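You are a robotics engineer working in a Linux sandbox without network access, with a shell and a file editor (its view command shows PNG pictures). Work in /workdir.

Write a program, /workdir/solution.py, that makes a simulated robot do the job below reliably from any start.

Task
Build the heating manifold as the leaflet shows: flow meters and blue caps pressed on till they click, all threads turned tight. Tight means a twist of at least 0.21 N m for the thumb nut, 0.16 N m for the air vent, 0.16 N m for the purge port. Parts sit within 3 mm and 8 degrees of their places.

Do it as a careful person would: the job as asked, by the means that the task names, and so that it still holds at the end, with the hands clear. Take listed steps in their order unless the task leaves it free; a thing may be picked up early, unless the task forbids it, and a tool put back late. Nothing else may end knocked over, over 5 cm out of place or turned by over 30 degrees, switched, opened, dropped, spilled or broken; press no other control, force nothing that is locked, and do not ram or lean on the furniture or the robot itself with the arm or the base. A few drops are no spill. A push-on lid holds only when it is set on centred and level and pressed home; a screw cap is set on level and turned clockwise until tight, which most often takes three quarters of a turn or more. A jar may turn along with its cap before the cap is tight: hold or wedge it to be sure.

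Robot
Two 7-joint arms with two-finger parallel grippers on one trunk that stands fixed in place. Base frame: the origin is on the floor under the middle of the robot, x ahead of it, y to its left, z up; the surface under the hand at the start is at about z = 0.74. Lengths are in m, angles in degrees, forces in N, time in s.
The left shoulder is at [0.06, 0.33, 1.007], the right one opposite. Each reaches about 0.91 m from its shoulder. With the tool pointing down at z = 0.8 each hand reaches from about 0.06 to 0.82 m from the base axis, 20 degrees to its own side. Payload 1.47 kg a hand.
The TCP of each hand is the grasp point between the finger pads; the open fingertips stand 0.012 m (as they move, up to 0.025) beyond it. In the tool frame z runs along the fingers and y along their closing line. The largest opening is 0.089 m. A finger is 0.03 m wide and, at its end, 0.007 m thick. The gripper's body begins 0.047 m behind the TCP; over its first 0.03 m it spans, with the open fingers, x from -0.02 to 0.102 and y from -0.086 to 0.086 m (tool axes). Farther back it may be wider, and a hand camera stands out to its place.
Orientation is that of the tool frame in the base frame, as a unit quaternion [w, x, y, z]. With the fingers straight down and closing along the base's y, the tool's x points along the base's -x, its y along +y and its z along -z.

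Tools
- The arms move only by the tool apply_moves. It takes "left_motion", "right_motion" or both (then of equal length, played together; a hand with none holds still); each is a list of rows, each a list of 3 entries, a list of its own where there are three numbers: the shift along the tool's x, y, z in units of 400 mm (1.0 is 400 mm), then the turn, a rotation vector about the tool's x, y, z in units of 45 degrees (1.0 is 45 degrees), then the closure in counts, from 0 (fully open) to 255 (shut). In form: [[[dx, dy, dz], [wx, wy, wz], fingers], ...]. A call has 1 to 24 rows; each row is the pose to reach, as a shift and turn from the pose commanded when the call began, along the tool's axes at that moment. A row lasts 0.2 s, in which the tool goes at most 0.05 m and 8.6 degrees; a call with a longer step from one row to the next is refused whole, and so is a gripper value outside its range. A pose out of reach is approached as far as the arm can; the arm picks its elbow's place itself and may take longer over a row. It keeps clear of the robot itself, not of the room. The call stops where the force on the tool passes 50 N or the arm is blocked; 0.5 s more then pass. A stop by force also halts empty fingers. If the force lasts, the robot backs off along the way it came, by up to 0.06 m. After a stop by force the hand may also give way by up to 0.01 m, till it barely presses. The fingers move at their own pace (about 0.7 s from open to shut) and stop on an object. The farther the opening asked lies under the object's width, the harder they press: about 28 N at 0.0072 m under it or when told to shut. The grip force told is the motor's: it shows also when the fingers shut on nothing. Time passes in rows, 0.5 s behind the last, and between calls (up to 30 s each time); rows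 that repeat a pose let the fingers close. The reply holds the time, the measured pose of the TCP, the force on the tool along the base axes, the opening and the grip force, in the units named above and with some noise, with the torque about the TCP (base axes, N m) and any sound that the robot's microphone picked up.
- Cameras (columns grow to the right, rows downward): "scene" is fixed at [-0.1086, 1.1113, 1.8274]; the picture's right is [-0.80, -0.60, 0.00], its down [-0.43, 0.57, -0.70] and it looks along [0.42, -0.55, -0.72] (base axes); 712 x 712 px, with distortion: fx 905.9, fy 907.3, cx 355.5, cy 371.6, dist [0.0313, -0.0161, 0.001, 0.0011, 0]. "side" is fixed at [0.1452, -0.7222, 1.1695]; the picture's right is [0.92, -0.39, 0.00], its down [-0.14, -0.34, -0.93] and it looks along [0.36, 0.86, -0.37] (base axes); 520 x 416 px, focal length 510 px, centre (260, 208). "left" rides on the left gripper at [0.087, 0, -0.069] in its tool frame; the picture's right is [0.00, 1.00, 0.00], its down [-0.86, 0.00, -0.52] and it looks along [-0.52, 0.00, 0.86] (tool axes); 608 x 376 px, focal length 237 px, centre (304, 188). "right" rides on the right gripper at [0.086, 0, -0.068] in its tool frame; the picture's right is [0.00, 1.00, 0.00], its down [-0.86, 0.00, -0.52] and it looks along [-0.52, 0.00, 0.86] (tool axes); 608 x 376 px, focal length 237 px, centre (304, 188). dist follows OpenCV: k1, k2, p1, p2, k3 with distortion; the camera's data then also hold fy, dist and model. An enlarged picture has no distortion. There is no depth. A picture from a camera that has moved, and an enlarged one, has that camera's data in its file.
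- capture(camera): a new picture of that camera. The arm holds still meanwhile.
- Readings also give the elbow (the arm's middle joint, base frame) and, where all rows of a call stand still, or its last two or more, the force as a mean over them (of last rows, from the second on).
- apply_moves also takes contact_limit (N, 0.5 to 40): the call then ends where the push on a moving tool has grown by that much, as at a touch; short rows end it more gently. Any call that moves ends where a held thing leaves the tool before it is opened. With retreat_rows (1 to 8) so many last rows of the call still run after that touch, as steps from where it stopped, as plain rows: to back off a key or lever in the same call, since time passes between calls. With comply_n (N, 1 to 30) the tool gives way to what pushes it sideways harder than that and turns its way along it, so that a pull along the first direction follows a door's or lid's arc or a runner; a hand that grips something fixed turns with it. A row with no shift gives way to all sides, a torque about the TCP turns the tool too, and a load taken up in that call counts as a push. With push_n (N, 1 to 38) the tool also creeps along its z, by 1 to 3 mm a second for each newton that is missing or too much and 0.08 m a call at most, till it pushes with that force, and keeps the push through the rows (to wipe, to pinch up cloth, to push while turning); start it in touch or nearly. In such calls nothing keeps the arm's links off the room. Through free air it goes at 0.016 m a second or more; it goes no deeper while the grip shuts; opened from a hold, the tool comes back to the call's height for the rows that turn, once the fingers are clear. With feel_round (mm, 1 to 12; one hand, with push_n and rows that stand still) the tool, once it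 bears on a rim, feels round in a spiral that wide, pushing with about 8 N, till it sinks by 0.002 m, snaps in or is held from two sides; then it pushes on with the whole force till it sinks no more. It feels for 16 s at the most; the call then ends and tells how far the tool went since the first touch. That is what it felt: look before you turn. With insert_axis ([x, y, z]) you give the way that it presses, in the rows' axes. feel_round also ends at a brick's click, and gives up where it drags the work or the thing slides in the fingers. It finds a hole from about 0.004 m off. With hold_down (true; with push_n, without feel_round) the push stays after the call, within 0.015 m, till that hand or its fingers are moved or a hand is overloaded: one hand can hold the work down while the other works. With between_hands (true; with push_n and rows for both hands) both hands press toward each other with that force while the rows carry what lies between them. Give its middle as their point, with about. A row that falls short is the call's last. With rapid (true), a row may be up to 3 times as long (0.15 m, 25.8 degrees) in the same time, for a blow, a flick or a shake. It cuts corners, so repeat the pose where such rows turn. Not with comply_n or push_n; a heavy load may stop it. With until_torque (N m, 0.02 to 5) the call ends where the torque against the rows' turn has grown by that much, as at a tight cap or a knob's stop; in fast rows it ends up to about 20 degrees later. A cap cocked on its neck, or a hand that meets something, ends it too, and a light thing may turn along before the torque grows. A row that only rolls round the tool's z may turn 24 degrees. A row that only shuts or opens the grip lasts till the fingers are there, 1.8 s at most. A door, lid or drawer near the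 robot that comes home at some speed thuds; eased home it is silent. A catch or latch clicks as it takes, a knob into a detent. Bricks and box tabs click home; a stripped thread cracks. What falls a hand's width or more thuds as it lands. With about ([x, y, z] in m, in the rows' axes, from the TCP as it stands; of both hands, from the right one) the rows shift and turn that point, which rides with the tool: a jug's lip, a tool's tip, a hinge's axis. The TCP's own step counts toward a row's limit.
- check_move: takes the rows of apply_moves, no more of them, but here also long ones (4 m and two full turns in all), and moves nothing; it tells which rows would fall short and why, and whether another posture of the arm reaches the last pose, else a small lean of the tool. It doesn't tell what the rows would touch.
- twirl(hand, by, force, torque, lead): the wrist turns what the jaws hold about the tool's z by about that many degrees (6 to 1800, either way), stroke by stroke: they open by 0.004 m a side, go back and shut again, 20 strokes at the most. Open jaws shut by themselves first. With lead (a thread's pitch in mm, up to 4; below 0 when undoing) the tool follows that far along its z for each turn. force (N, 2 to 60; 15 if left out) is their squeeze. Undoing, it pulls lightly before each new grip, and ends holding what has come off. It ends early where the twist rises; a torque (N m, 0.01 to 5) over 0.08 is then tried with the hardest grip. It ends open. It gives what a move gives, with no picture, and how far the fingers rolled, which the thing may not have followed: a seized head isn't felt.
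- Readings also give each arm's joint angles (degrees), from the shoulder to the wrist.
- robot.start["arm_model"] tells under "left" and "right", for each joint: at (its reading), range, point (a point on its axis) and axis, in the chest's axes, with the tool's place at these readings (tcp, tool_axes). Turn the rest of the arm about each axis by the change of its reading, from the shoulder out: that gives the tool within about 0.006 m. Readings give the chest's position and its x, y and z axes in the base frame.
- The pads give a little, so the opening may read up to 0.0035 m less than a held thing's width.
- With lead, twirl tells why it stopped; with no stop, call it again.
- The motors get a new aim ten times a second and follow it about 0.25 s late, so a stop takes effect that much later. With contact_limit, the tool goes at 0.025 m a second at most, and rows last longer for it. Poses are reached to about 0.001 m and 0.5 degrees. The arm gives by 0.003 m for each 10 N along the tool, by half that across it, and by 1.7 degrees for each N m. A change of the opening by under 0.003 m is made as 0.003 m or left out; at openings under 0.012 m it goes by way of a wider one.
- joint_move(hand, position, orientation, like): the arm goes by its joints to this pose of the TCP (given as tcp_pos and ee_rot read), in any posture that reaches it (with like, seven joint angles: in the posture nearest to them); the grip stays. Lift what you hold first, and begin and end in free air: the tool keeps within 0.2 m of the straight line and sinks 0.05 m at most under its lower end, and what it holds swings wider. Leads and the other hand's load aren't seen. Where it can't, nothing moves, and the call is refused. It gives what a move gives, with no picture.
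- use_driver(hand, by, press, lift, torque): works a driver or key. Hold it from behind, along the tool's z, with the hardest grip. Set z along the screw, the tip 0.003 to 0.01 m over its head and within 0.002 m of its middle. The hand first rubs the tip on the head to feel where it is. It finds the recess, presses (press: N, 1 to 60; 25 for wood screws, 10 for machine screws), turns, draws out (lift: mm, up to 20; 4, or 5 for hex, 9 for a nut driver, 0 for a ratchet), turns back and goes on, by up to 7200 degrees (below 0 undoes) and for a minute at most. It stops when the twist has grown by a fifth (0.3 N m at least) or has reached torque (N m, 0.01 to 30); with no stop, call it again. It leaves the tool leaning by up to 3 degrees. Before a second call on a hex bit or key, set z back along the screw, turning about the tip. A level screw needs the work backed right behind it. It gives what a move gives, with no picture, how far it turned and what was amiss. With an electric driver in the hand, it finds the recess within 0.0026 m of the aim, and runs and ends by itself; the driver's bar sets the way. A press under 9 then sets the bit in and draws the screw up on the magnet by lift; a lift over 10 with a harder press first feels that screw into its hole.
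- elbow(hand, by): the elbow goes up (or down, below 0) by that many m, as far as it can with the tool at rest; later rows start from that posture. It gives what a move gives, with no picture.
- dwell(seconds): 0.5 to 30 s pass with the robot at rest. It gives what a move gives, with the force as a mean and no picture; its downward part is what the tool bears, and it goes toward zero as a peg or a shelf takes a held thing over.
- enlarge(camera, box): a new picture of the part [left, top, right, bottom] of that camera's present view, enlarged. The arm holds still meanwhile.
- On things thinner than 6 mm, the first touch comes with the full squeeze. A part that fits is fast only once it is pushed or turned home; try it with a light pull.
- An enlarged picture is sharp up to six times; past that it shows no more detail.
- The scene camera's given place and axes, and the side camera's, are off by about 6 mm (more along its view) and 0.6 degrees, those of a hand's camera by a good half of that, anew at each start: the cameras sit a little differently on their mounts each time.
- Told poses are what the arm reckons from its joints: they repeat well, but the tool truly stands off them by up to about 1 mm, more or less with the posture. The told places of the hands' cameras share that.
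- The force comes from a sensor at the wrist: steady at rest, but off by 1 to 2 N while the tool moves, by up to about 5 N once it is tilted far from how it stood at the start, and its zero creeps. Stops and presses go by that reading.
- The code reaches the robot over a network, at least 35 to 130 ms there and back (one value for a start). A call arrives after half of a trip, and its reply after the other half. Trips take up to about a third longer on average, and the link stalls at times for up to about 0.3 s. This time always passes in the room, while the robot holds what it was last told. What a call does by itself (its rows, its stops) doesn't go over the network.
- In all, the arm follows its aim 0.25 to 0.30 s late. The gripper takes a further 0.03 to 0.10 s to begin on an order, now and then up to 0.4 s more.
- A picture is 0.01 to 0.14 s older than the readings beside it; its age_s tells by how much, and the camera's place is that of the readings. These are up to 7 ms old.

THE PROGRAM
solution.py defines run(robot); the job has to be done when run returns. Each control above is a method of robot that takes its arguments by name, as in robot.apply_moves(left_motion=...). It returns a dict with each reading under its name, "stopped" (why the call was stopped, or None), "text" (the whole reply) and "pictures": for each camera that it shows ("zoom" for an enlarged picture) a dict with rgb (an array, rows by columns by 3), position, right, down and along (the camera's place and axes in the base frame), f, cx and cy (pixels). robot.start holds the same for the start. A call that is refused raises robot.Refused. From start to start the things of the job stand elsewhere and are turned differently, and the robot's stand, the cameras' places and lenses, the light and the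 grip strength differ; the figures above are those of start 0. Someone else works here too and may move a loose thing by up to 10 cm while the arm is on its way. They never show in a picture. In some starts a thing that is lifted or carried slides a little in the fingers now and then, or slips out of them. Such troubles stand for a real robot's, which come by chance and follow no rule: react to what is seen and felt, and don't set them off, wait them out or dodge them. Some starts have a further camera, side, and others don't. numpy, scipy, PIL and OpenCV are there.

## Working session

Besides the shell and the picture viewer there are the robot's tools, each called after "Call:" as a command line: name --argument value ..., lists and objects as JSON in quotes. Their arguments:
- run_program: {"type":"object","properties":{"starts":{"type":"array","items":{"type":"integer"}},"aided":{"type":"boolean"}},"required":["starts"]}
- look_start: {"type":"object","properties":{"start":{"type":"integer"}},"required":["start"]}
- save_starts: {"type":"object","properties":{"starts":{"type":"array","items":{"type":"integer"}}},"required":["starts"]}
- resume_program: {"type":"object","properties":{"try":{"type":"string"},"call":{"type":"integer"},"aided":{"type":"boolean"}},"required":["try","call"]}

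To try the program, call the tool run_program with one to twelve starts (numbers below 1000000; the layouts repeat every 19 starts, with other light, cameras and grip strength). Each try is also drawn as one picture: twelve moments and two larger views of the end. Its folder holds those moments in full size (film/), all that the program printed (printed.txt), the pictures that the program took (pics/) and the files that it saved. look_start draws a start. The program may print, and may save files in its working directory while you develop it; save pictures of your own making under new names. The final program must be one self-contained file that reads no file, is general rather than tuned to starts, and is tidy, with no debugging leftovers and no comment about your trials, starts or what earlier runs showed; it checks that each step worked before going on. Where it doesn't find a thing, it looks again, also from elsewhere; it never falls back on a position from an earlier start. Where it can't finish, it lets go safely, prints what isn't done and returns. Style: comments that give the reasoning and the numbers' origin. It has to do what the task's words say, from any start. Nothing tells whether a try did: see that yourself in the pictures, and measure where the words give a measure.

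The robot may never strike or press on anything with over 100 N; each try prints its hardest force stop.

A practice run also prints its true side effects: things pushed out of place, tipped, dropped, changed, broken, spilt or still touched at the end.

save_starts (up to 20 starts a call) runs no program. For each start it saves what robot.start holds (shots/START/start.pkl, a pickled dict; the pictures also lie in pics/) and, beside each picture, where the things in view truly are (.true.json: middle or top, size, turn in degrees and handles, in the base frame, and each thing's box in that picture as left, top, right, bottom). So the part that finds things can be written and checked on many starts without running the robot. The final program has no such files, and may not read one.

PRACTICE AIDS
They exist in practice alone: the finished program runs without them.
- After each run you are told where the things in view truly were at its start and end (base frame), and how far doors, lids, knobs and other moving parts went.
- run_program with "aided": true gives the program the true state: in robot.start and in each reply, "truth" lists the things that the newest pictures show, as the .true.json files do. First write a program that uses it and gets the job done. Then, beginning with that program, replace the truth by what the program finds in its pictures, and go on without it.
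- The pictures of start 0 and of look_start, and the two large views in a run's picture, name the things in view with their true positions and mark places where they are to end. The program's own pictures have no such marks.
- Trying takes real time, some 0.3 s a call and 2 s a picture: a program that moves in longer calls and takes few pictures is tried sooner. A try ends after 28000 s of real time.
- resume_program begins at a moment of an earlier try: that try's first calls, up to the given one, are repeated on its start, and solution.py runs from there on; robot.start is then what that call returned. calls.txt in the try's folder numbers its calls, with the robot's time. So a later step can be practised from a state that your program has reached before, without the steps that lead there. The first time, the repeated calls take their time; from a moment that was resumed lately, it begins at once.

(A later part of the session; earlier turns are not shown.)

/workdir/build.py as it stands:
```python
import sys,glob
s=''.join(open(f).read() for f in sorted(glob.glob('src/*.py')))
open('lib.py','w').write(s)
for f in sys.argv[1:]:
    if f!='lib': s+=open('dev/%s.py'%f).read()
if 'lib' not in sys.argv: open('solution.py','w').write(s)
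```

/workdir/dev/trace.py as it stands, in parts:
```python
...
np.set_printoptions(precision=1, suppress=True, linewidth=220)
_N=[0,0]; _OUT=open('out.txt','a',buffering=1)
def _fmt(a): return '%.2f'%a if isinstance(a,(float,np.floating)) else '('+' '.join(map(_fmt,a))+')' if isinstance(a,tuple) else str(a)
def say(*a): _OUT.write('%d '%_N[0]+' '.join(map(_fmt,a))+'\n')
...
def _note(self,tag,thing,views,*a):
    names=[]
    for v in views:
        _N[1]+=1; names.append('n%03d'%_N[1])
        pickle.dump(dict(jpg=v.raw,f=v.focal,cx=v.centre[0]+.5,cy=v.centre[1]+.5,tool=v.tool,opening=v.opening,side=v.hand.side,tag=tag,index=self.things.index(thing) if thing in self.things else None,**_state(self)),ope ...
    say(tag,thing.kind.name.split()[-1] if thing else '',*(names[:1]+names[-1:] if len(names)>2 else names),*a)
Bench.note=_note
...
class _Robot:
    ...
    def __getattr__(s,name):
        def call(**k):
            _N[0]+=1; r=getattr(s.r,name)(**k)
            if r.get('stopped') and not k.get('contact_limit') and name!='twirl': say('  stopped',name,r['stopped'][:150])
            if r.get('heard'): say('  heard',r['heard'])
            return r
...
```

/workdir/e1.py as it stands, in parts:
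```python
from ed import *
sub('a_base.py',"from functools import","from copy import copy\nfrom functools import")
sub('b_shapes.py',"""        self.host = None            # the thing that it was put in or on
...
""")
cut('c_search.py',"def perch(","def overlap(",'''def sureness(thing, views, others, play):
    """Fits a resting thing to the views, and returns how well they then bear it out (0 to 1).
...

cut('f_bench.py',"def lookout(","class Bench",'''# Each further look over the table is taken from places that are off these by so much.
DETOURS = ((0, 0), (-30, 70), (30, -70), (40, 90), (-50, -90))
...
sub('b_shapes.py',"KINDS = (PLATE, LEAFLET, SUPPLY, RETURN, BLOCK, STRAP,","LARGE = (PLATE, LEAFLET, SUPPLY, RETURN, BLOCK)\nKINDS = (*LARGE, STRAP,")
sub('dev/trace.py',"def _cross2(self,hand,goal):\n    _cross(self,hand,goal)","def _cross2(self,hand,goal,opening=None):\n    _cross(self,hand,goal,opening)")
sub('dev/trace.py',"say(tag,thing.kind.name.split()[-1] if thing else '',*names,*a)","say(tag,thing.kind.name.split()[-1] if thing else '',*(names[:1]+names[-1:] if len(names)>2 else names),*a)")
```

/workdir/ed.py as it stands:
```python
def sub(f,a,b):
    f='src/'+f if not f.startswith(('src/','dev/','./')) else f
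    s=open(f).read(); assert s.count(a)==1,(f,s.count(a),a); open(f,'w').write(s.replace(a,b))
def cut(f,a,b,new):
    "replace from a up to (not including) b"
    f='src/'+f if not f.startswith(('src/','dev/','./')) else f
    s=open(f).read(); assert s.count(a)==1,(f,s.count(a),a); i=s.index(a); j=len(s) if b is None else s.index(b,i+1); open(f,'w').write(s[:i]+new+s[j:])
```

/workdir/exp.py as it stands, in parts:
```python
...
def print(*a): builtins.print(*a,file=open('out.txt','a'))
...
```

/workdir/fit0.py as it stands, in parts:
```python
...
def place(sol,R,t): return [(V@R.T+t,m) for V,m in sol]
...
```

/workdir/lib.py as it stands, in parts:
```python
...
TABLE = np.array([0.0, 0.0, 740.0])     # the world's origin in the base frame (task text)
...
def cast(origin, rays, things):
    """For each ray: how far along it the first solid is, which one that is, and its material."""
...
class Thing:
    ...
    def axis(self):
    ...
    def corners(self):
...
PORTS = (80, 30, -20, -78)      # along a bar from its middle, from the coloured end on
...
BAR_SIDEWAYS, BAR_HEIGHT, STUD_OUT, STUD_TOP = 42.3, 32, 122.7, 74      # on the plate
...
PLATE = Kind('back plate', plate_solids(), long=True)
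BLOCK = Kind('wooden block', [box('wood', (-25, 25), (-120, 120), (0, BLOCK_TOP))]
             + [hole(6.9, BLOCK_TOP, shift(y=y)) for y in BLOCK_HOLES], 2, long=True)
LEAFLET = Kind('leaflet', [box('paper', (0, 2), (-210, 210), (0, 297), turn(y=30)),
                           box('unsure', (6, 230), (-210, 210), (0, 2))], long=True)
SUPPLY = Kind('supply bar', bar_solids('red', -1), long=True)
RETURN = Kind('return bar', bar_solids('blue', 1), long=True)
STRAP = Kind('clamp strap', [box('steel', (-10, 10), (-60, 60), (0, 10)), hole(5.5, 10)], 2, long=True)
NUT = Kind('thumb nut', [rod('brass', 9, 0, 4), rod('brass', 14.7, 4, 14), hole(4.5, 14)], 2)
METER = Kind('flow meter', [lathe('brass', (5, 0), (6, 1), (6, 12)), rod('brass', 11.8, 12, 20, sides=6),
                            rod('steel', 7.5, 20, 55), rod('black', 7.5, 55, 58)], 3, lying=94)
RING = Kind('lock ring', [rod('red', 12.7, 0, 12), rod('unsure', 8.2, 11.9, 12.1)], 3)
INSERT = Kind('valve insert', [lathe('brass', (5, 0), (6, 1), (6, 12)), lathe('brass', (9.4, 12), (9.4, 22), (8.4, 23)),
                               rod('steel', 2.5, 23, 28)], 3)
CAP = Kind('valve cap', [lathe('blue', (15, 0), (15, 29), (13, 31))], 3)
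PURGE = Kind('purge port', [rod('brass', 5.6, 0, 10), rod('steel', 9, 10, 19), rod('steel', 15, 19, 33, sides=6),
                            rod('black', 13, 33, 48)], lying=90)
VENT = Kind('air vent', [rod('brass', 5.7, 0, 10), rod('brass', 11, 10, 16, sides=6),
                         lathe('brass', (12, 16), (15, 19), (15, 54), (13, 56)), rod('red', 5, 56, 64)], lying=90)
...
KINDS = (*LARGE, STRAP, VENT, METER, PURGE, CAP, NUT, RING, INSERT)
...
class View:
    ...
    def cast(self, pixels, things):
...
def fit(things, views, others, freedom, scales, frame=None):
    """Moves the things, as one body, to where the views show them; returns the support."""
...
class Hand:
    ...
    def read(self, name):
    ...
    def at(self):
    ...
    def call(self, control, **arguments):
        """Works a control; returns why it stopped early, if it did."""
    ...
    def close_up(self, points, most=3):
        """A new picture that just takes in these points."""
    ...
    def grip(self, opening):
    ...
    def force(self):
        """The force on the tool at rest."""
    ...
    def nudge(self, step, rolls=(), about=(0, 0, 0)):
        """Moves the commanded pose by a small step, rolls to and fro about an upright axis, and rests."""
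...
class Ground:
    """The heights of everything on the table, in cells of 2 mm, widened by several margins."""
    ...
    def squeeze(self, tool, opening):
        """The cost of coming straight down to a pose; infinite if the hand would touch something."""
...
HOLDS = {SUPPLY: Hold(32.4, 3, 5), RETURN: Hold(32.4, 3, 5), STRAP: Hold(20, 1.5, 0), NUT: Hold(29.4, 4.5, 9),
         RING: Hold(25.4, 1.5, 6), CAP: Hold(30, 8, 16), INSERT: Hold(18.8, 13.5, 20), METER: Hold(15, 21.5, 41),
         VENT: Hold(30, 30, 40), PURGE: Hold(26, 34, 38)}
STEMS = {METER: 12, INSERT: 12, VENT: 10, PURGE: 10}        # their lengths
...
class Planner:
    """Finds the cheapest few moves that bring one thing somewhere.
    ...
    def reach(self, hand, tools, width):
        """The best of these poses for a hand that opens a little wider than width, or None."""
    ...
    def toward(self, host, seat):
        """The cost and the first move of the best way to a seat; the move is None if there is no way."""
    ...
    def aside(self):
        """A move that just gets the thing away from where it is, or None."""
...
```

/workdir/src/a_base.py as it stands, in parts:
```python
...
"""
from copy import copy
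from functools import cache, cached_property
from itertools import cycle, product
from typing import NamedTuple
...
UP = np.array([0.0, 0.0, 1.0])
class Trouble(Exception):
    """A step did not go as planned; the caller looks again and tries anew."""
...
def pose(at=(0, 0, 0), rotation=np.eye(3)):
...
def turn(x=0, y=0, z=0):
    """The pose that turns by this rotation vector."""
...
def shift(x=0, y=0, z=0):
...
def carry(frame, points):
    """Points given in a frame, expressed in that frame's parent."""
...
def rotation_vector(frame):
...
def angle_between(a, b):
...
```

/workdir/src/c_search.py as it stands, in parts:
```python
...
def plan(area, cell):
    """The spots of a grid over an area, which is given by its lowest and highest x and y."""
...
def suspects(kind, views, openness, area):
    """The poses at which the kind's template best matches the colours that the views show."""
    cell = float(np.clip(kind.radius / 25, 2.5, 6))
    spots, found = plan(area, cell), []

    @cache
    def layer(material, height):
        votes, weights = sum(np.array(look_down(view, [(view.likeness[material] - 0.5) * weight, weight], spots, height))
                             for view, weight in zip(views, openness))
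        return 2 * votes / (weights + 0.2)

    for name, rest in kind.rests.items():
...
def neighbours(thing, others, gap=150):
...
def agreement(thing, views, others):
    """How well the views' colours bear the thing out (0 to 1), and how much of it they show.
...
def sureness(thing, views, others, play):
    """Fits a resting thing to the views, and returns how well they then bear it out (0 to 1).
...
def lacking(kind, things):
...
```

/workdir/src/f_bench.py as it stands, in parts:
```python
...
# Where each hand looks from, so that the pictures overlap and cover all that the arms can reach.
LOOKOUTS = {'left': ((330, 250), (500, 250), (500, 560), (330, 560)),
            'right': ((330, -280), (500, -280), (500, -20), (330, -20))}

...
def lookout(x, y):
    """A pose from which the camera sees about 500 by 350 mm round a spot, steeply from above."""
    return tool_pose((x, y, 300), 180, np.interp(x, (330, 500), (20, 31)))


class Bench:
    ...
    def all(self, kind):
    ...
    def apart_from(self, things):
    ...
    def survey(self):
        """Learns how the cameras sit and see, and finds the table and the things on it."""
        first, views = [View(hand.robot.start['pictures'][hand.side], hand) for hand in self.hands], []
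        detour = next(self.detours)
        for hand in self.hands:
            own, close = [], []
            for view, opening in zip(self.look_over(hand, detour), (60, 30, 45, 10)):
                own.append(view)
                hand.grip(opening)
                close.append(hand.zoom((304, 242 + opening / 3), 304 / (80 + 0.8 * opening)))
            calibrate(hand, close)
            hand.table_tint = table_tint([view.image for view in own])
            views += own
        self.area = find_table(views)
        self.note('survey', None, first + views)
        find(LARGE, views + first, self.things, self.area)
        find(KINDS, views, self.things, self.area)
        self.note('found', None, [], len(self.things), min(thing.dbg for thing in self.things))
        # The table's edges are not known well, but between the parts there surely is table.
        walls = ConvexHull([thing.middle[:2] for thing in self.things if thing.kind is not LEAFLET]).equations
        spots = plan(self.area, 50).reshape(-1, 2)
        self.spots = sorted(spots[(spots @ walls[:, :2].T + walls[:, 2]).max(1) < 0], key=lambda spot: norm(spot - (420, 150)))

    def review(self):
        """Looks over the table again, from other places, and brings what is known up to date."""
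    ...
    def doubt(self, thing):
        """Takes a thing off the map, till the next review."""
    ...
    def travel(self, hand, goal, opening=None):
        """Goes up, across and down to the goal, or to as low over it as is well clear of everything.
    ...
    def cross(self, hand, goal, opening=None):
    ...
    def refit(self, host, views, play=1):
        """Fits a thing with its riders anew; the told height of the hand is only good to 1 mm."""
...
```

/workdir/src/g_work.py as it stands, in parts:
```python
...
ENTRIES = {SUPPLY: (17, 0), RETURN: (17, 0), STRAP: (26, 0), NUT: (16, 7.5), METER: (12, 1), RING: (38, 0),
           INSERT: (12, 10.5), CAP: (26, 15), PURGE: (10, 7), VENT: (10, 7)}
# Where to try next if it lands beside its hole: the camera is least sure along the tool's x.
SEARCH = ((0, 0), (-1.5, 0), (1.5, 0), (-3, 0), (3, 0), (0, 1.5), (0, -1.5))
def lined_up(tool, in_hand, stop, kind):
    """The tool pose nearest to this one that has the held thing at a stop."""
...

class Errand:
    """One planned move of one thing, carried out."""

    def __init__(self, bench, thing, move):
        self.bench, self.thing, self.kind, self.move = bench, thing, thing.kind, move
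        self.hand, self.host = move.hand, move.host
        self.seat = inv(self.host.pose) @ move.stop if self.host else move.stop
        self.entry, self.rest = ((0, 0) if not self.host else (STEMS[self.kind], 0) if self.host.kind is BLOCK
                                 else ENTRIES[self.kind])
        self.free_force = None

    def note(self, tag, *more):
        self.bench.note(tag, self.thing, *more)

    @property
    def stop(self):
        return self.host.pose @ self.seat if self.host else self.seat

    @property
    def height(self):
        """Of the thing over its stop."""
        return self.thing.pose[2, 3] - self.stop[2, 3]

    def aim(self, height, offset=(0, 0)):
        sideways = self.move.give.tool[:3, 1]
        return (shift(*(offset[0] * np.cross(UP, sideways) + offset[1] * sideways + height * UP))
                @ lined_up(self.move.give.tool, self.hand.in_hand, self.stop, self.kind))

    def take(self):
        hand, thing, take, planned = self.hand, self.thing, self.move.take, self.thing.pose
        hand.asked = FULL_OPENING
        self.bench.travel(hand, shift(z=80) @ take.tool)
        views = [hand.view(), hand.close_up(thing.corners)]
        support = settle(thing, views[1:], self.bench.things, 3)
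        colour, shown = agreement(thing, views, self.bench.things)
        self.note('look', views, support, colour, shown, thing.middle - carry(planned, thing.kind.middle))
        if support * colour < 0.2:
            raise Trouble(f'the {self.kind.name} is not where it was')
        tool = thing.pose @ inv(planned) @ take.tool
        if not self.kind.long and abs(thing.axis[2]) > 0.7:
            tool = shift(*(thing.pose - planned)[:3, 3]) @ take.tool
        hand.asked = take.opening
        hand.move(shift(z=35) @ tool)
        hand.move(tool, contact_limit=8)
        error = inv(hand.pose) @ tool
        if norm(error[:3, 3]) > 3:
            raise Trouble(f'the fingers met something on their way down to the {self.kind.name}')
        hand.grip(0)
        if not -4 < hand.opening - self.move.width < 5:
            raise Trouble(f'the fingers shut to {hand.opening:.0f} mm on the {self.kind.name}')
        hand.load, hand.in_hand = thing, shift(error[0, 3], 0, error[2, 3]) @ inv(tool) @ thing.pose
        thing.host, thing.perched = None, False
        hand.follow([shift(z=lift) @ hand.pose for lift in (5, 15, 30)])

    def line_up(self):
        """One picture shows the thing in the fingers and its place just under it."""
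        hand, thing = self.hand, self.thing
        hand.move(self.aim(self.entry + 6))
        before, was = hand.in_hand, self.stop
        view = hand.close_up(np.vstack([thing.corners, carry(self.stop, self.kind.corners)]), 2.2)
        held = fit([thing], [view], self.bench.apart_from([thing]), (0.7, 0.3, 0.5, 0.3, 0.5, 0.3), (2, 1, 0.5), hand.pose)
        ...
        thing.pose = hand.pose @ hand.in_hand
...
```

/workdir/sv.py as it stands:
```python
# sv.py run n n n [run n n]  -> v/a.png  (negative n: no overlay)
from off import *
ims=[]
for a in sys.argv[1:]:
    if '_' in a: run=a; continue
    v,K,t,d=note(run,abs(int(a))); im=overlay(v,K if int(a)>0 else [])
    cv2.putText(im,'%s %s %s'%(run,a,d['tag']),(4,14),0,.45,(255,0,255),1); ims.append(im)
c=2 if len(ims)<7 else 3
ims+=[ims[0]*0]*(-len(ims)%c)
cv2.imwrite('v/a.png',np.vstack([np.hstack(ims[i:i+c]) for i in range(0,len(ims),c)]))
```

```bash
cd /workdir && cat > e2.py <<'E'
from ed import *
sub('f_bench.py',"""LOOKOUTS = {'left': ((330, 250), (500, 250), (500, 560), (330, 560)),
            'right': ((330, -280), (500, -280), (500, -20), (330, -20))}""","""LOOKOUTS = {'left': ((330, 250), (520, 250), (520, 560), (330, 560)),
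            'right': ((330, -280), (520, -280), (520, -20), (330, -20))}""")
sub('f_bench.py',"(330, 500), (20, 31)","(330, 520), (20, 37)")
sub('c_search.py',"    spots, found = plan(area, cell), []","    spots, found = plan(area + [(0, 0), (100 * (kind is LEAFLET), 0)], cell), []     # it hides the table's end")
sub('f_bench.py',"""        # The table's edges""","""        for _ in range(2):
            if any(lacking(kind, self.things) for kind in KINDS):
                self.review()
        # The table's edges""")
cut('g_work.py',"class Errand:",None,'''class Errand:
    """One planned move of one thing, carried out."""

    def __init__(self, bench, thing, move):
        self.bench, self.thing, self.kind, self.move = bench, thing, thing.kind, move
        self.hand, self.host = move.hand, move.host
        self.seat = inv(self.host.pose) @ move.stop if self.host else move.stop
        self.entry, self.rest = ((0, 0) if not self.host else (STEMS[self.kind], 0) if self.host.kind is BLOCK
                                 else ENTRIES[self.kind])
        self.way_back = None        # the move to where it came from, once it is in the hand
        self.free_force = None

    def note(self, tag, *more):
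        self.bench.note(tag, self.thing, *more)

    @property
    def others(self):
        return self.bench.apart_from([self.thing])

    @property
    def stop(self):
        return self.host.pose @ self.seat if self.host else self.seat

    @property
    def height(self):
        """Of the thing over its stop."""
        return self.thing.pose[2, 3] - self.stop[2, 3]

    def aim(self, height, offset=(0, 0)):
        """The tool pose that has the thing so high over its stop."""
        sideways = self.move.give.tool[:3, 1]
        return (shift(*(offset[0] * np.cross(UP, sideways) + offset[1] * sideways + height * UP))
                @ lined_up(self.move.give.tool, self.hand.in_hand, self.stop, self.kind))

    def trouble(self, what):
        return Trouble(f'the {self.kind.name} {what}')

    def missing(self, what):
        self.bench.doubt(self.thing)
        return self.trouble(what)

    def take(self):
        """Looks at the thing from just over it, where the fingers are about to go, and grips it."""
        hand, thing, take, planned = self.hand, self.thing, self.move.take, self.thing.pose
        self.bench.travel(hand, shift(z=80) @ take.tool, take.opening)
        hand.asked = take.opening
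        hand.move(shift(z=45) @ take.tool)
        view = hand.close_up(thing.corners)
        sure = sureness(thing, [view], self.others, 4)
        self.note('look', [view], sure, agreement(thing, [view], self.others), thing.middle - carry(planned, thing.kind.middle))
        if sure < 0.25 - 0.07 * thing.doubts:
            thing.pose = planned
            raise self.missing('is not where it was')
        if self.kind.long or abs(thing.axis[2]) < 0.7:
            tool = thing.pose @ inv(planned) @ take.tool
        else:
            tool = shift(*(thing.pose - planned)[:3, 3]) @ take.tool
        if norm(tool[:3, 3] - take.tool[:3, 3]) > 4 and np.isinf(Ground(self.others).squeeze(tool, take.opening)):
            raise self.trouble('is too near to something for this grasp')
        hand.move(shift(z=35) @ tool)
        hand.move(tool, contact_limit=8)
        error = inv(hand.pose) @ tool
        if norm(error[:3, 3]) > 3:
            raise self.trouble('could not be reached')
        hand.grip(0)
        if not -4 < hand.opening - self.move.width < 5:
            raise self.missing(f'is not between the fingers, which shut to {hand.opening:.0f} mm')
        hand.load, hand.in_hand = thing, shift(error[0, 3], 0, error[2, 3]) @ inv(tool) @ thing.pose
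        self.way_back = self.move._replace(give=take._replace(tool=tool), host=thing.host, stop=thing.pose)
        thing.host, thing.perched, thing.doubts = None, False, 0

    def lift(self, by):
        """Pulls gently, so as not to lift what the thing may be stuck in; a bar itself weighs 6 N."""
        if self.hand.move(shift(z=by) @ self.hand.pose, contact_limit=14 if self.kind in (SUPPLY, RETURN) else 8):
            raise self.trouble('does not come free')

    def has_slid(self, view):
        """Works out from a picture how the thing sits in the fingers, and whether that has changed.

        As long as it has not, the grasp tells its place better than this one picture does.
        """
        hand, fits = self.hand, []
        for freedom, scales in (((0.7, 0.3, 0.5, 0.3, 0.5, 0.3), (2, 1, 0.5)), ((5, 0.3, 5, 1, 10, 2), (6, 4, 2, 1, 0.5))):
            guess = Thing(self.kind, self.thing.pose)
            fits.append((fit([guess], [view], self.others, freedom, scales, hand.pose), guess))
        support, guess = fits[1] if fits[1][0] > fits[0][0] + 0.03 else fits[0]
        ends = np.array([(0, 0, self.kind.low[2]), (0, 0, self.kind.high[2]), (0, self.kind.high[1] / 2 * self.kind.long, 0)])
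        slide = norm(carry(guess.pose, ends) - carry(self.thing.pose, ends), axis=1).max()
        change = inv(hand.pose) @ guess.pose @ inv(hand.in_hand)
        self.note('hold', [view], fits[0][0], fits[1][0], slide, change[:3, 3], rotation_vector(change))
        if support < 0.45:
            raise self.trouble('sits badly in the fingers')
        if slide > 2:
            hand.in_hand, self.thing.pose = inv(hand.pose) @ guess.pose, guess.pose
        return slide > 2

    def line_up(self):
        """One picture shows the thing in the fingers and its place just under it."""
        hand = self.hand
        for _ in range(4):
            hand.move(self.aim(self.entry + 8), contact_limit=8)
            view = hand.close_up(np.vstack([self.thing.corners, carry(self.stop, self.kind.corners)]), 2.2)
            was = self.stop
            if not self.has_slid(view):
                support = self.bench.refit(self.host, [view]) if self.host else 1
                self.note('line', [], support, (inv(hand.pose) @ (self.stop - was))[:3, 3])
                if support < 0.45:
                    raise Trouble(f'the {self.host.kind.name} is not where it was')
                if norm((self.stop - was)[:3, 3]) < 2.5:
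                    return
        raise self.trouble('does not keep still over its place')

    def bear_down(self, done, most, step, twist=0, patience=2):
        """Steps straight down till done(), with a push of about most at the hardest; returns whether done.

        Side forces, from a chamfer or from the arm's own give, are taken back by 0.3 mm for each N.
        A twist under load lets the part slide, since friction then acts round it and not along it.
        """
        lowest, stuck, log = np.inf, 0, []
        while not done():
            push = self.hand.force() - self.free_force
            log.append('%.1f/%.1f' % (self.height, push[2]))
            sideways = np.clip(0.3 * push * (1, 1, 0), -1, 1)
            if push[2] < most - step:
                stopped = self.hand.nudge(sideways - step * UP)
            else:
                stuck, lowest = (0, self.height) if self.height < lowest - 0.4 else (stuck + 1, lowest)
                stopped = stuck >= patience or self.hand.nudge(
                    sideways, twist * np.array([0.5, 1, 1, 0.5, 0, -0.5, -1, -1, -0.5]), self.thing.middle)
            if stopped or self.height < -4 or len(log) > 40:
                break
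        self.note('bear', [], *log, '|', self.height, self.hand.pose[:3, :3].T @ (self.thing.pose - self.stop)[:3, 3], self.hand.pose[:3, :3].T @ (self.hand.force() - self.free_force), self.hand.heard)
        return done()

    def lower(self):
        """Brings the thing over its stop and lowers it till it rests there."""
        hand = self.hand
        self.bench.travel(hand, self.aim(self.entry + 20))
        inside = max(self.entry - 5, self.rest + 0.5)
        for offset in SEARCH:
            self.line_up()
            hand.move(self.aim(self.entry + 1, offset))
            self.free_force = hand.force()
            self.bear_down(lambda: self.height < inside, 4, 1.5, 0 if self.kind.long else 8)
            if self.height < inside + 1.2:
                if self.height > self.rest + 0.5:
                    hand.move(shift(z=self.rest - 1 - self.height) @ hand.pose, contact_limit=5)
                self.note('down', [], self.height, hand.force() - self.free_force, hand.opening)
                if self.height < self.rest + 2.5:
                    return
            self.lift(self.entry + 6 - self.height)
        raise self.trouble('does not go in')

    def regrip(self):
        """Takes the resting thing anew if it has slid, so that pushes and turns go along its axis."""
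        hand = self.hand
        tool = shift(*(self.thing.pose - self.move.stop)[:3, 3]) @ self.move.give.tool
        if norm(tool[:3, 3] - hand.at) > 2 or angle_between(tool[:3, 2], hand.pose[:3, 2]) > 3:
            self.note('regrip', [], tool[:3, 3] - hand.at)
            hand.load = None
            hand.grip(self.move.give.opening)
            hand.move(tool, contact_limit=8)
            hand.grip(0)
            hand.load, hand.in_hand = self.thing, inv(hand.pose) @ self.thing.pose

    def click(self):
        self.hand.heard = ''
        return self.bear_down(lambda: bool(self.hand.heard), 40, 2.5, patience=1)

    def wring(self):
        self.bear_down(lambda: self.height < -1, 10, 2.5, 16)
        return self.height < 1

    def screw(self):
        hand, start, seated = self.hand, self.hand.at[2], self.hand.at[2] - self.height
        torque, lead = (0.32, 1.25) if self.kind is NUT else (0.25, 1.0)
        hand.load, rolled = None, 0
        for _ in range(5):
            stopped = hand.call('twirl', hand=hand.side, by=900, force=15, torque=torque, lead=lead)
            hand.asked, rolled = hand.opening, rolled + hand.reply['fingers rolled']
            self.note('twirl', [], hand.at[2] - seated, rolled, stopped)
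            if stopped:
                return 'torque asked for' in stopped
            hand.move(shift(z=max(start - lead * rolled / 360, seated) - hand.at[2]) @ hand.pose)
        return False

    def let_go(self):
        hand, thing = self.hand, self.thing
        hand.load, self.way_back = None, None
        thing.pose, thing.host = lined_up(hand.pose, hand.in_hand, self.stop, self.kind) @ hand.in_hand, self.host
        thing.perched = not self.host and thing.corners[:, 2].min() > 2
        hand.grip(max(self.move.give.opening, hand.opening + 4))
        hand.move(shift(z=50) @ hand.pose)

    def inspect(self):
        """Looks at the thing that has just been put down; returns whether it is as low as it should be."""
        thing = self.thing
        view = self.hand.close_up(thing.corners, 2.2)
        if not self.host:       # it may have rolled a little
            sure = sureness(thing, [view], self.others, 12)
            self.note('rests', [view], sure, thing.middle - carry(self.stop, self.kind.middle))
            if sure < 0.25:
                raise self.missing('has not stayed where it was put')
            return True
        host_support = self.bench.refit(self.host, [view])
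        play, fits = 1.5 if self.kind.long else 0.4, []
        for height in (0, 3, 6, 9):
            guess = Thing(self.kind, shift(z=height) @ thing.pose)
            support = fit([guess], [view], self.others, (play, play, 0.6, 0.2, 0.2, 1 if self.kind.long else 20), (1, 0.5))
            fits.append((support * agreement(guess, [view], self.others)[0], support, guess.pose - thing.pose))
        self.note('inspect', [view], host_support, *['%.1f:%.2f/%.2f' % (c[2, 3], a, b) for a, b, c in fits], fits[0][2][:2, 3])
        score, support, change = max(fits, key=lambda entry: entry[0])
        if support < 0.55:
            raise self.missing('does not show in its place')
        if change[2, 3] > 2.8 and score > 1.15 * fits[0][0]:
            thing.pose = thing.pose + change
            return False
        if self.kind.long:
            thing.pose = shift(z=-fits[0][2][2, 3]) @ (thing.pose + fits[0][2])
        return True

    def run(self, finish=None):
        """Does the move; returns whether the thing then is home at its stop."""
        try:
            in_place = finish and self.thing.host is self.host      # left half done by an earlier errand
            self.take()
            if in_place:
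                self.free_force = self.hand.force()
            else:
                self.lift(30)
                self.lower()
            if finish:
                self.way_back = None
                self.regrip()
            home = finish(self) if finish else True
            self.let_go()
            return self.inspect() and home
        except Trouble:
            self.back_out()
            raise

    def back_out(self):
        """Gets the hand free and clear after a trouble.  What it still holds goes back to where it was."""
        hand, thing = self.hand, self.thing
        hand.spoilt.append((self.move.give if self.way_back else self.move.take).tool)
        if hand.load and self.way_back:
            with suppress(Trouble):
                self.lift(max(self.entry + 10 - self.height, 5))
                back = Errand(self.bench, thing, self.way_back)
                back.lower()
                back.let_go()
        if hand.load:
            with suppress(Trouble):
                hand.move(shift(z=-thing.corners[:, 2].min()) @ hand.pose, contact_limit=4)
        if hand.load or hand.opening < 3 and thing in self.bench.things:
            # It is loose somewhere.  If it shows nowhere else, it may have gone into its place.
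            thing.pose, thing.host = shift(z=self.rest) @ self.stop, self.host
            self.bench.doubt(thing)
        hand.load = None
        hand.grip(max(hand.opening + 6, self.move.width + 7))
        hand.move(shift(z=max(200 - hand.at[2], 20)) @ hand.pose)


# ------------------------------------------------------------------- the job

class Step(NamedTuple):
    kind: Kind
    host: Kind
    seat: np.ndarray        # in the host's frame
    finish: object = None


STUDS = (STUD_OUT, -STUD_OUT)
STEPS = [Step(SUPPLY, PLATE, shift(-BAR_SIDEWAYS, 0, BAR_HEIGHT)), Step(RETURN, PLATE, shift(BAR_SIDEWAYS, 0, BAR_HEIGHT)),
         *(Step(STRAP, PLATE, shift(0, y, 48) @ turn(z=90)) for y in STUDS),
         *(Step(NUT, PLATE, shift(0, y, 58), Errand.screw) for y in STUDS),
         *(Step(METER, SUPPLY, shift(0, y, 18), Errand.click) for y in PORTS[:3]),
         *(Step(RING, SUPPLY, shift(0, y, 38)) for y in PORTS[:3]),
         *(Step(INSERT, RETURN, shift(0, y, 18), Errand.wring) for y in PORTS[:3]),
         *(Step(CAP, RETURN, shift(0, y, 20), Errand.click) for y in PORTS[:3]),
         Step(PURGE, RETURN, shift(0, PORTS[3], 20), Errand.screw), Step(VENT, SUPPLY, shift(0, PORTS[3], 20), Errand.screw)]


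class Fitter(Bench):
    """Works through the leaflet's steps."""

    def open_steps(self):
        return [step for step in STEPS if not any(thing.step is step for thing in self.things)]

    def planner(self, thing, without=None):
        return Planner(thing, self.hands, self.apart_from([without]), self.spots)

    def choose(self, step, host):
        """The thing to move next for a step, and how."""
        seat = host.pose @ step.seat
        loose = [thing for thing in self.all(step.kind) if not thing.step]
        if not loose:
            raise Trouble(f'no {step.kind.name} is in sight')
        loose = [thing for thing in loose if thing.host is host] or loose
        movable = [thing for thing in self.things if thing.kind in HOLDS and not thing.step]
        covers = {thing: [other for other in movable if lies_on(other, thing)] for thing in loose}
        plans = [(*self.planner(thing).toward(host, seat), thing) for thing in loose if not covers[thing]]
        _, move, thing = min(plans, key=lambda plan: plan[0], default=(np.inf, None, None))
        if move:
            return thing, move
        # None can be got at as it lies, so what is on it or beside it goes first.
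        for thing in loose:
            beside = (other for other in neighbours(thing, movable, 40) if self.planner(thing, other).toward(host, seat)[1])
            for other in chain(covers[thing], beside):
                if move := self.planner(other).aside():
                    return other, move
        raise Trouble(f'there is no way to get at the {step.kind.name}')

    def advance(self, step):
        """Makes one move toward a step."""
        if not self.all(step.host):
            raise Trouble(f'the {step.host.name} is not in sight')
        host = self.all(step.host)[0]
        thing, move = self.choose(step, host)
        self.note('plan', thing, [], move.hand.side, thing.middle, move.cost, move.host and move.host.kind.name, move.stop[:2, 3],
                  [round(np.degrees(np.arcsin(reach.tool[2, 0]))) for reach in (move.take, move.give)], move.width)
        if move.host is not host:
            Errand(self, thing, move).run()
            thing.moves += 1
        elif Errand(self, thing, move).run(step.finish):
            thing.step = step
        else:
            self.note('NOT HOME', thing, [])

    def build(self):
        """Goes on till all steps are done, or one has taken twelve moves or looks without success."""
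        efforts = Counter()
        while steps := self.open_steps():
            efforts[id(steps[0])] += 1
            if efforts[id(steps[0])] > 12:
                return
            try:
                self.advance(steps[0])
            except Trouble as trouble:
                self.note('TROUBLE', None, [], trouble)
                print(f'Looking again: {trouble}.')
                with suppress(Trouble):
                    self.review()


def run(robot):
    fitter = Fitter(robot)
    try:
        fitter.survey()
        fitter.build()
        for hand in fitter.hands:
            fitter.cross(hand, hand.park)
    except Trouble as trouble:
        print(f'Stopped: {trouble}.')
    left = fitter.open_steps()
    print('Not fitted: ' + ', '.join(step.kind.name for step in left) if left else 'The manifold is built.')
''')
sub('g_work.py',"CAP: (26, 15)","CAP: (26, 2)")
sub('a_base.py',"from copy import copy\n","from collections import Counter\nfrom contextlib import suppress\nfrom copy import copy\n")
sub('a_base.py',"import cycle, product","import chain, cycle, product")
s=open('src/c_search.py').read()+'''

def lies_on(upper, lower):
    return upper.perched and upper is not lower and np.isfinite(cast(upper.middle, -UP[None], [lower])[0][0])
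'''
open('src/c_search.py','w').write(s)
E
python3 e2.py && python3 build.py trace && grep -n "bear cap\|down cap" runs/024_start4/out.txt | cut -c1-220
```

```text
128:527 bear cap 1.3/0.0 | 0.20 [ 0.4 -0.1 -0.2] [-0.2  0.1 -1.2] 
129:527 down cap 0.20 [-0.2 -0.2  1.2] 29.10
134:551 bear cap 27.4/0.0 26.2/0.0 24.2/0.1 22.8/-0.0 21.1/0.1 | 20.02 [ -0.8  -0.9 -20. ] [-0.1 -0.1 -0.1] snap
135:553 down cap 13.72 [-0.1  0.2  0. ] 29.70
137:561 bear cap 13.9/0.0 11.2/-0.1 9.3/0.3 6.3/0.6 4.2/0.3 2.8/3.3 2.7/7.1 2.6/10.7 | 1.42 [ 0.7 -0.2 -1.4] [ -2.6   2.5 -14.8] snap
142:579 bear cap 0.9/0.0 | 0.00 [-0.2  0.5 -0. ] [-0.  -0.1 -0.5] 
143:579 down cap 0.00 [-0.1  0.1  0.5] 29.70
148:602 bear cap 27.4/0.0 25.2/-0.1 24.3/-0.0 22.0/0.1 | 20.82 [ -0.3  -0.2 -20.8] [ 0.   0.1 -0. ] snap
149:604 down cap 13.92 [-0.2  0.   0.2] 29.70
151:615 bear cap 14.1/0.2 11.7/0.2 9.1/-0.1 6.8/0.1 3.7/0.2 2.5/1.9 2.4/6.3 2.4/11.0 2.3/14.4 2.3/17.9 1.6/21.6 | 0.62 [ 0.5 -0.  -0.6] [ -4.1   2.5 -24.2] snap
156:638 bear cap 27.7/0.0 25.6/-0.2 24.5/-0.1 22.5/-0.1 21.6/0.0 | 19.65 [  0.1  -0.4 -19.6] [-0.1  0.2 -0. ] 
157:640 down cap 14.55 [ 0.  -0.3 -0.1] 29.10
159:652 bear cap 14.4/-0.1 11.5/-0.0 9.2/-0.1 7.4/-0.0 4.4/0.0 2.3/-0.0 1.5/3.2 1.5/4.6 1.5/8.3 1.4/10.7 1.4/13.7 1.3/15.5 | 0.35 [ 0.2  0.1 -0.3] [ -4.3  -1.2 -18.6] snap
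```

```bash
cd /workdir && cat > t32.py <<'E'
from off import *
from multiprocessing import Pool
cv2.setNumThreads(1)
def one(a):
    run,n=a; v,K,t,d=note(run,n)
    if d['tag']!='line': return
    rng=np.random.default_rng(n); O=[o for o in K if o is not t]; true=t.pose.copy(); out=[]
    ends=np.array([(0,0,t.kind.low[2]),(0,0,t.kind.high[2]),(0,t.kind.high[1]/2*t.kind.long,0)])
    for i in range(5):
        dx,dz,ry=rng.uniform(-1,1,3)*(6,6,12)*(i>0)
        P=v.tool@shift(dx,0,dz)@turn(y=ry*(0.3 if t.kind.long else 1))@inv(v.tool)@true; f=[]
        for fr,sc in (((0.7,0.3,0.5,0.3,0.5,0.3),(2,1,0.5)),((5,0.3,5,1,10,2),(6,4,2,1,0.5))):
            g=Thing(t.kind,P); f.append((fit([g],[v],O,fr,sc,v.tool),g))
        s,g=f[1] if f[1][0]>f[0][0]+.03 else f[0]
        out.append('%.2f/%.2f:%.1f'%(f[0][0],f[1][0],norm(carry(g.pose,ends)-carry(true,ends),axis=1).max()))
    return '%s %d %s '%(run[-1],n,t.kind.name.split()[-1])+' '.join(out)
if __name__=='__main__':
    for r in Pool(2).map(one,[('024_start4',n) for n in range(1,106)]):
        if r: print(r)
E
python3 t32.py
```

```text
4 3 bar 0.81/0.81:0.2 0.67/0.81:0.2 0.70/0.81:0.3 0.80/0.81:0.6 0.79/0.81:1.4
4 7 bar 0.78/0.78:0.0 0.73/0.78:0.1 0.61/0.78:0.2 0.72/0.78:0.1 0.78/0.78:0.5
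4 11 strap 0.83/0.80:0.1 0.62/0.80:1.2 0.62/0.80:1.1 0.82/0.80:2.0 0.79/0.83:0.2
4 15 strap 0.84/0.84:0.2 0.80/0.84:0.5 0.80/0.84:0.3 0.54/0.84:0.4 0.80/0.84:0.4
4 19 nut 0.86/0.86:0.2 0.83/0.86:1.6 0.83/0.86:0.7 0.44/0.54:6.2 0.84/0.86:0.7
4 23 nut 0.86/0.86:0.1 0.75/0.86:0.2 0.85/0.86:3.1 0.84/0.86:0.6 0.50/0.86:0.2
4 27 meter 0.69/0.55:0.1 0.65/0.57:8.1 0.42/0.65:40.1 0.67/0.57:5.8 0.61/0.57:6.5
4 31 meter 0.87/0.87:0.3 0.65/0.87:7.2 0.65/0.85:21.6 0.73/0.87:7.1 0.85/0.87:4.7
4 35 meter 0.89/0.91:0.2 0.75/0.91:16.6 0.85/0.91:16.1 0.63/0.91:16.4 0.75/0.91:16.7
4 39 meter 0.88/0.83:0.3 0.82/0.84:5.7 0.74/0.84:22.0 0.82/0.84:4.8 0.70/0.85:28.3
4 43 meter 0.87/0.89:0.2 0.78/0.89:15.1 0.86/0.88:3.2 0.86/0.89:15.5 0.86/0.00:0.7
4 47 meter 0.88/0.86:0.4 0.68/0.86:6.7 0.87/0.86:4.8 0.78/0.86:6.5 0.68/0.82:10.3
4 51 ring 0.86/0.59:0.2 0.79/0.55:5.1 0.83/0.28:1.5 0.79/0.42:2.8 0.81/0.72:4.1
4 55 ring 0.84/0.84:0.2 0.82/0.84:0.8 0.77/0.51:5.3 0.83/0.62:1.7 0.39/0.45:16.9
4 59 ring 0.84/0.60:0.0 0.52/0.81:7.7 0.68/0.83:1.1 0.83/0.60:3.9 0.81/0.84:1.2
4 63 insert 0.85/0.66:0.1 0.68/0.69:6.7 0.66/0.78:26.4 0.65/0.73:5.3 0.64/0.66:6.5
4 67 insert 0.87/0.75:0.1 0.85/0.74:2.8 0.69/0.61:8.0 0.82/0.61:4.9 0.72/0.72:10.6
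4 71 insert 0.86/0.75:0.2 0.77/0.74:5.6 0.77/0.75:4.1 0.84/0.76:8.0 0.79/0.86:11.4
4 75 cap 0.82/0.49:0.5 0.41/0.80:1.4 0.36/0.82:1.0 0.81/0.48:3.7 0.74/0.80:2.6
4 79 cap 0.85/0.83:0.6 0.50/0.85:1.2 0.85/0.85:3.3 0.84/0.68:0.8 0.70/0.59:6.1
4 83 cap 0.82/0.82:0.4 0.81/0.70:1.6 0.81/0.82:2.5 0.81/0.81:0.4 0.81/0.81:0.8
4 87 cap 0.85/0.85:0.3 0.82/0.84:2.2 0.83/0.74:1.7 0.56/0.74:9.6 0.70/0.84:1.1
4 91 cap 0.86/0.71:0.4 0.83/0.73:5.0 0.80/0.71:3.8 0.76/0.74:6.6 0.82/0.69:1.8
4 95 port 0.83/0.87:10.4 0.82/0.88:5.8 0.80/0.88:10.7 0.83/0.88:5.7 0.76/0.88:10.2
4 99 port 0.86/0.77:0.3 0.53/0.78:31.7 0.85/0.77:0.9 0.63/0.77:31.0 0.83/0.76:2.7
4 103 vent 0.78/0.79:1.1 0.76/0.79:2.2 0.79/0.80:2.8 0.77/0.80:1.0 0.77/0.81:2.8
```

```bash
cd /workdir && python3 sv.py 024_start4 27 35 51 63 75 95
```

```text
(no output)
```

View /workdir/v/a.png

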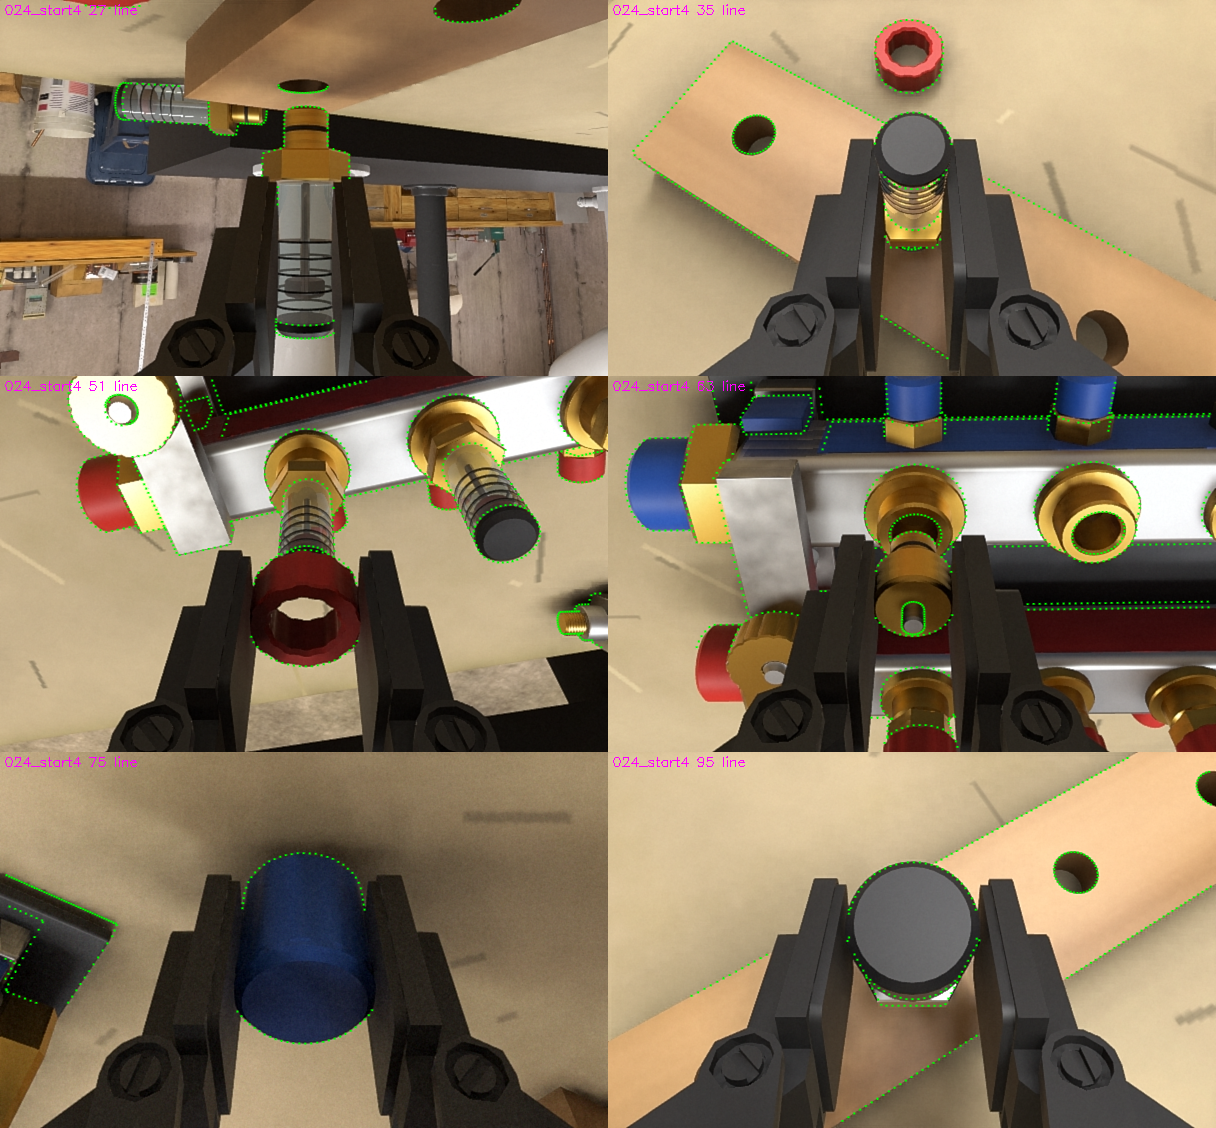

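```bash
cd /workdir && python3 - <<'E'
import json,glob
t=json.load(open(glob.glob('shots/0/pics/*scene*.true.json')[0])); print(t.keys()); print(t['things'][13]); print(t['things'][5])
E
cat > e3.py <<'E'
from ed import *
sub('g_work.py',"support, guess = fits[1] if fits[1][0] > fits[0][0] + 0.03 else fits[0]","support, guess = fits[1] if fits[1][0] > fits[0][0] + 0.15 else fits[0]")
sub('dev/trace.py',"            if r.get('heard')","            if r.get('truth') and name in('enlarge','capture'): _T[:]=[r['truth']]\n            if r.get('heard')")
sub('dev/trace.py',"_N=[0,0];","_N=[0,0]; _T=[None];")
sub('dev/trace.py',"    say(tag,","""    if views and thing and _T[0]:
        ts=[t for t in (_T[0]['things'] if isinstance(_T[0],dict) else _T[0]) if t['name']==thing.kind.name]
        mid=thing.middle if thing.kind not in(SUPPLY,RETURN) else carry(thing.pose,(-7.5 if thing.kind is SUPPLY else 7.5,10,6))
        es=sorted([(norm(e:=np.array(t['centre'])*1000-TABLE-mid),i,e) for i,t in enumerate(ts)],key=lambda a:a[:2])
        if es and es[0][0]<25: t=ts[es[0][1]]; a+=('TRUE',views[0].tool[:3,:3].T@es[0][2],'tilt %.0f/%.0f'%(t['tilt'],angle_between(thing.axis,UP)))
    say(tag,""")
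sub('dev/trace.py',"dict(jpg=v.raw,","dict(truth=_T[0],jpg=v.raw,")
E
python3 e3.py; python3 build.py trace; df -h /workdir | tail -1; du -sh runs
```

```text
dict_keys(['time_s', 'things'])
{'name': 'flow meter', 'centre': [0.672, 0.62, 0.749], 'size': [0.02, 0.024, 0.058], 'yaw': 134.0, 'tilt': 94, 'foot_top_z': [0.737, 0.762], 'box': [142, 443, 158, 479]}
{'name': 'lock ring', 'centre': [0.297, 0.681, 0.746], 'size': [0.026, 0.026, 0.012], 'yaw': 53.0, 'tilt': 0, 'foot_top_z': [0.74, 0.752], 'box': [308, 615, 328, 638]}
/dev/vda        252G  3.2G   79G   4% /
1.5G	runs
```

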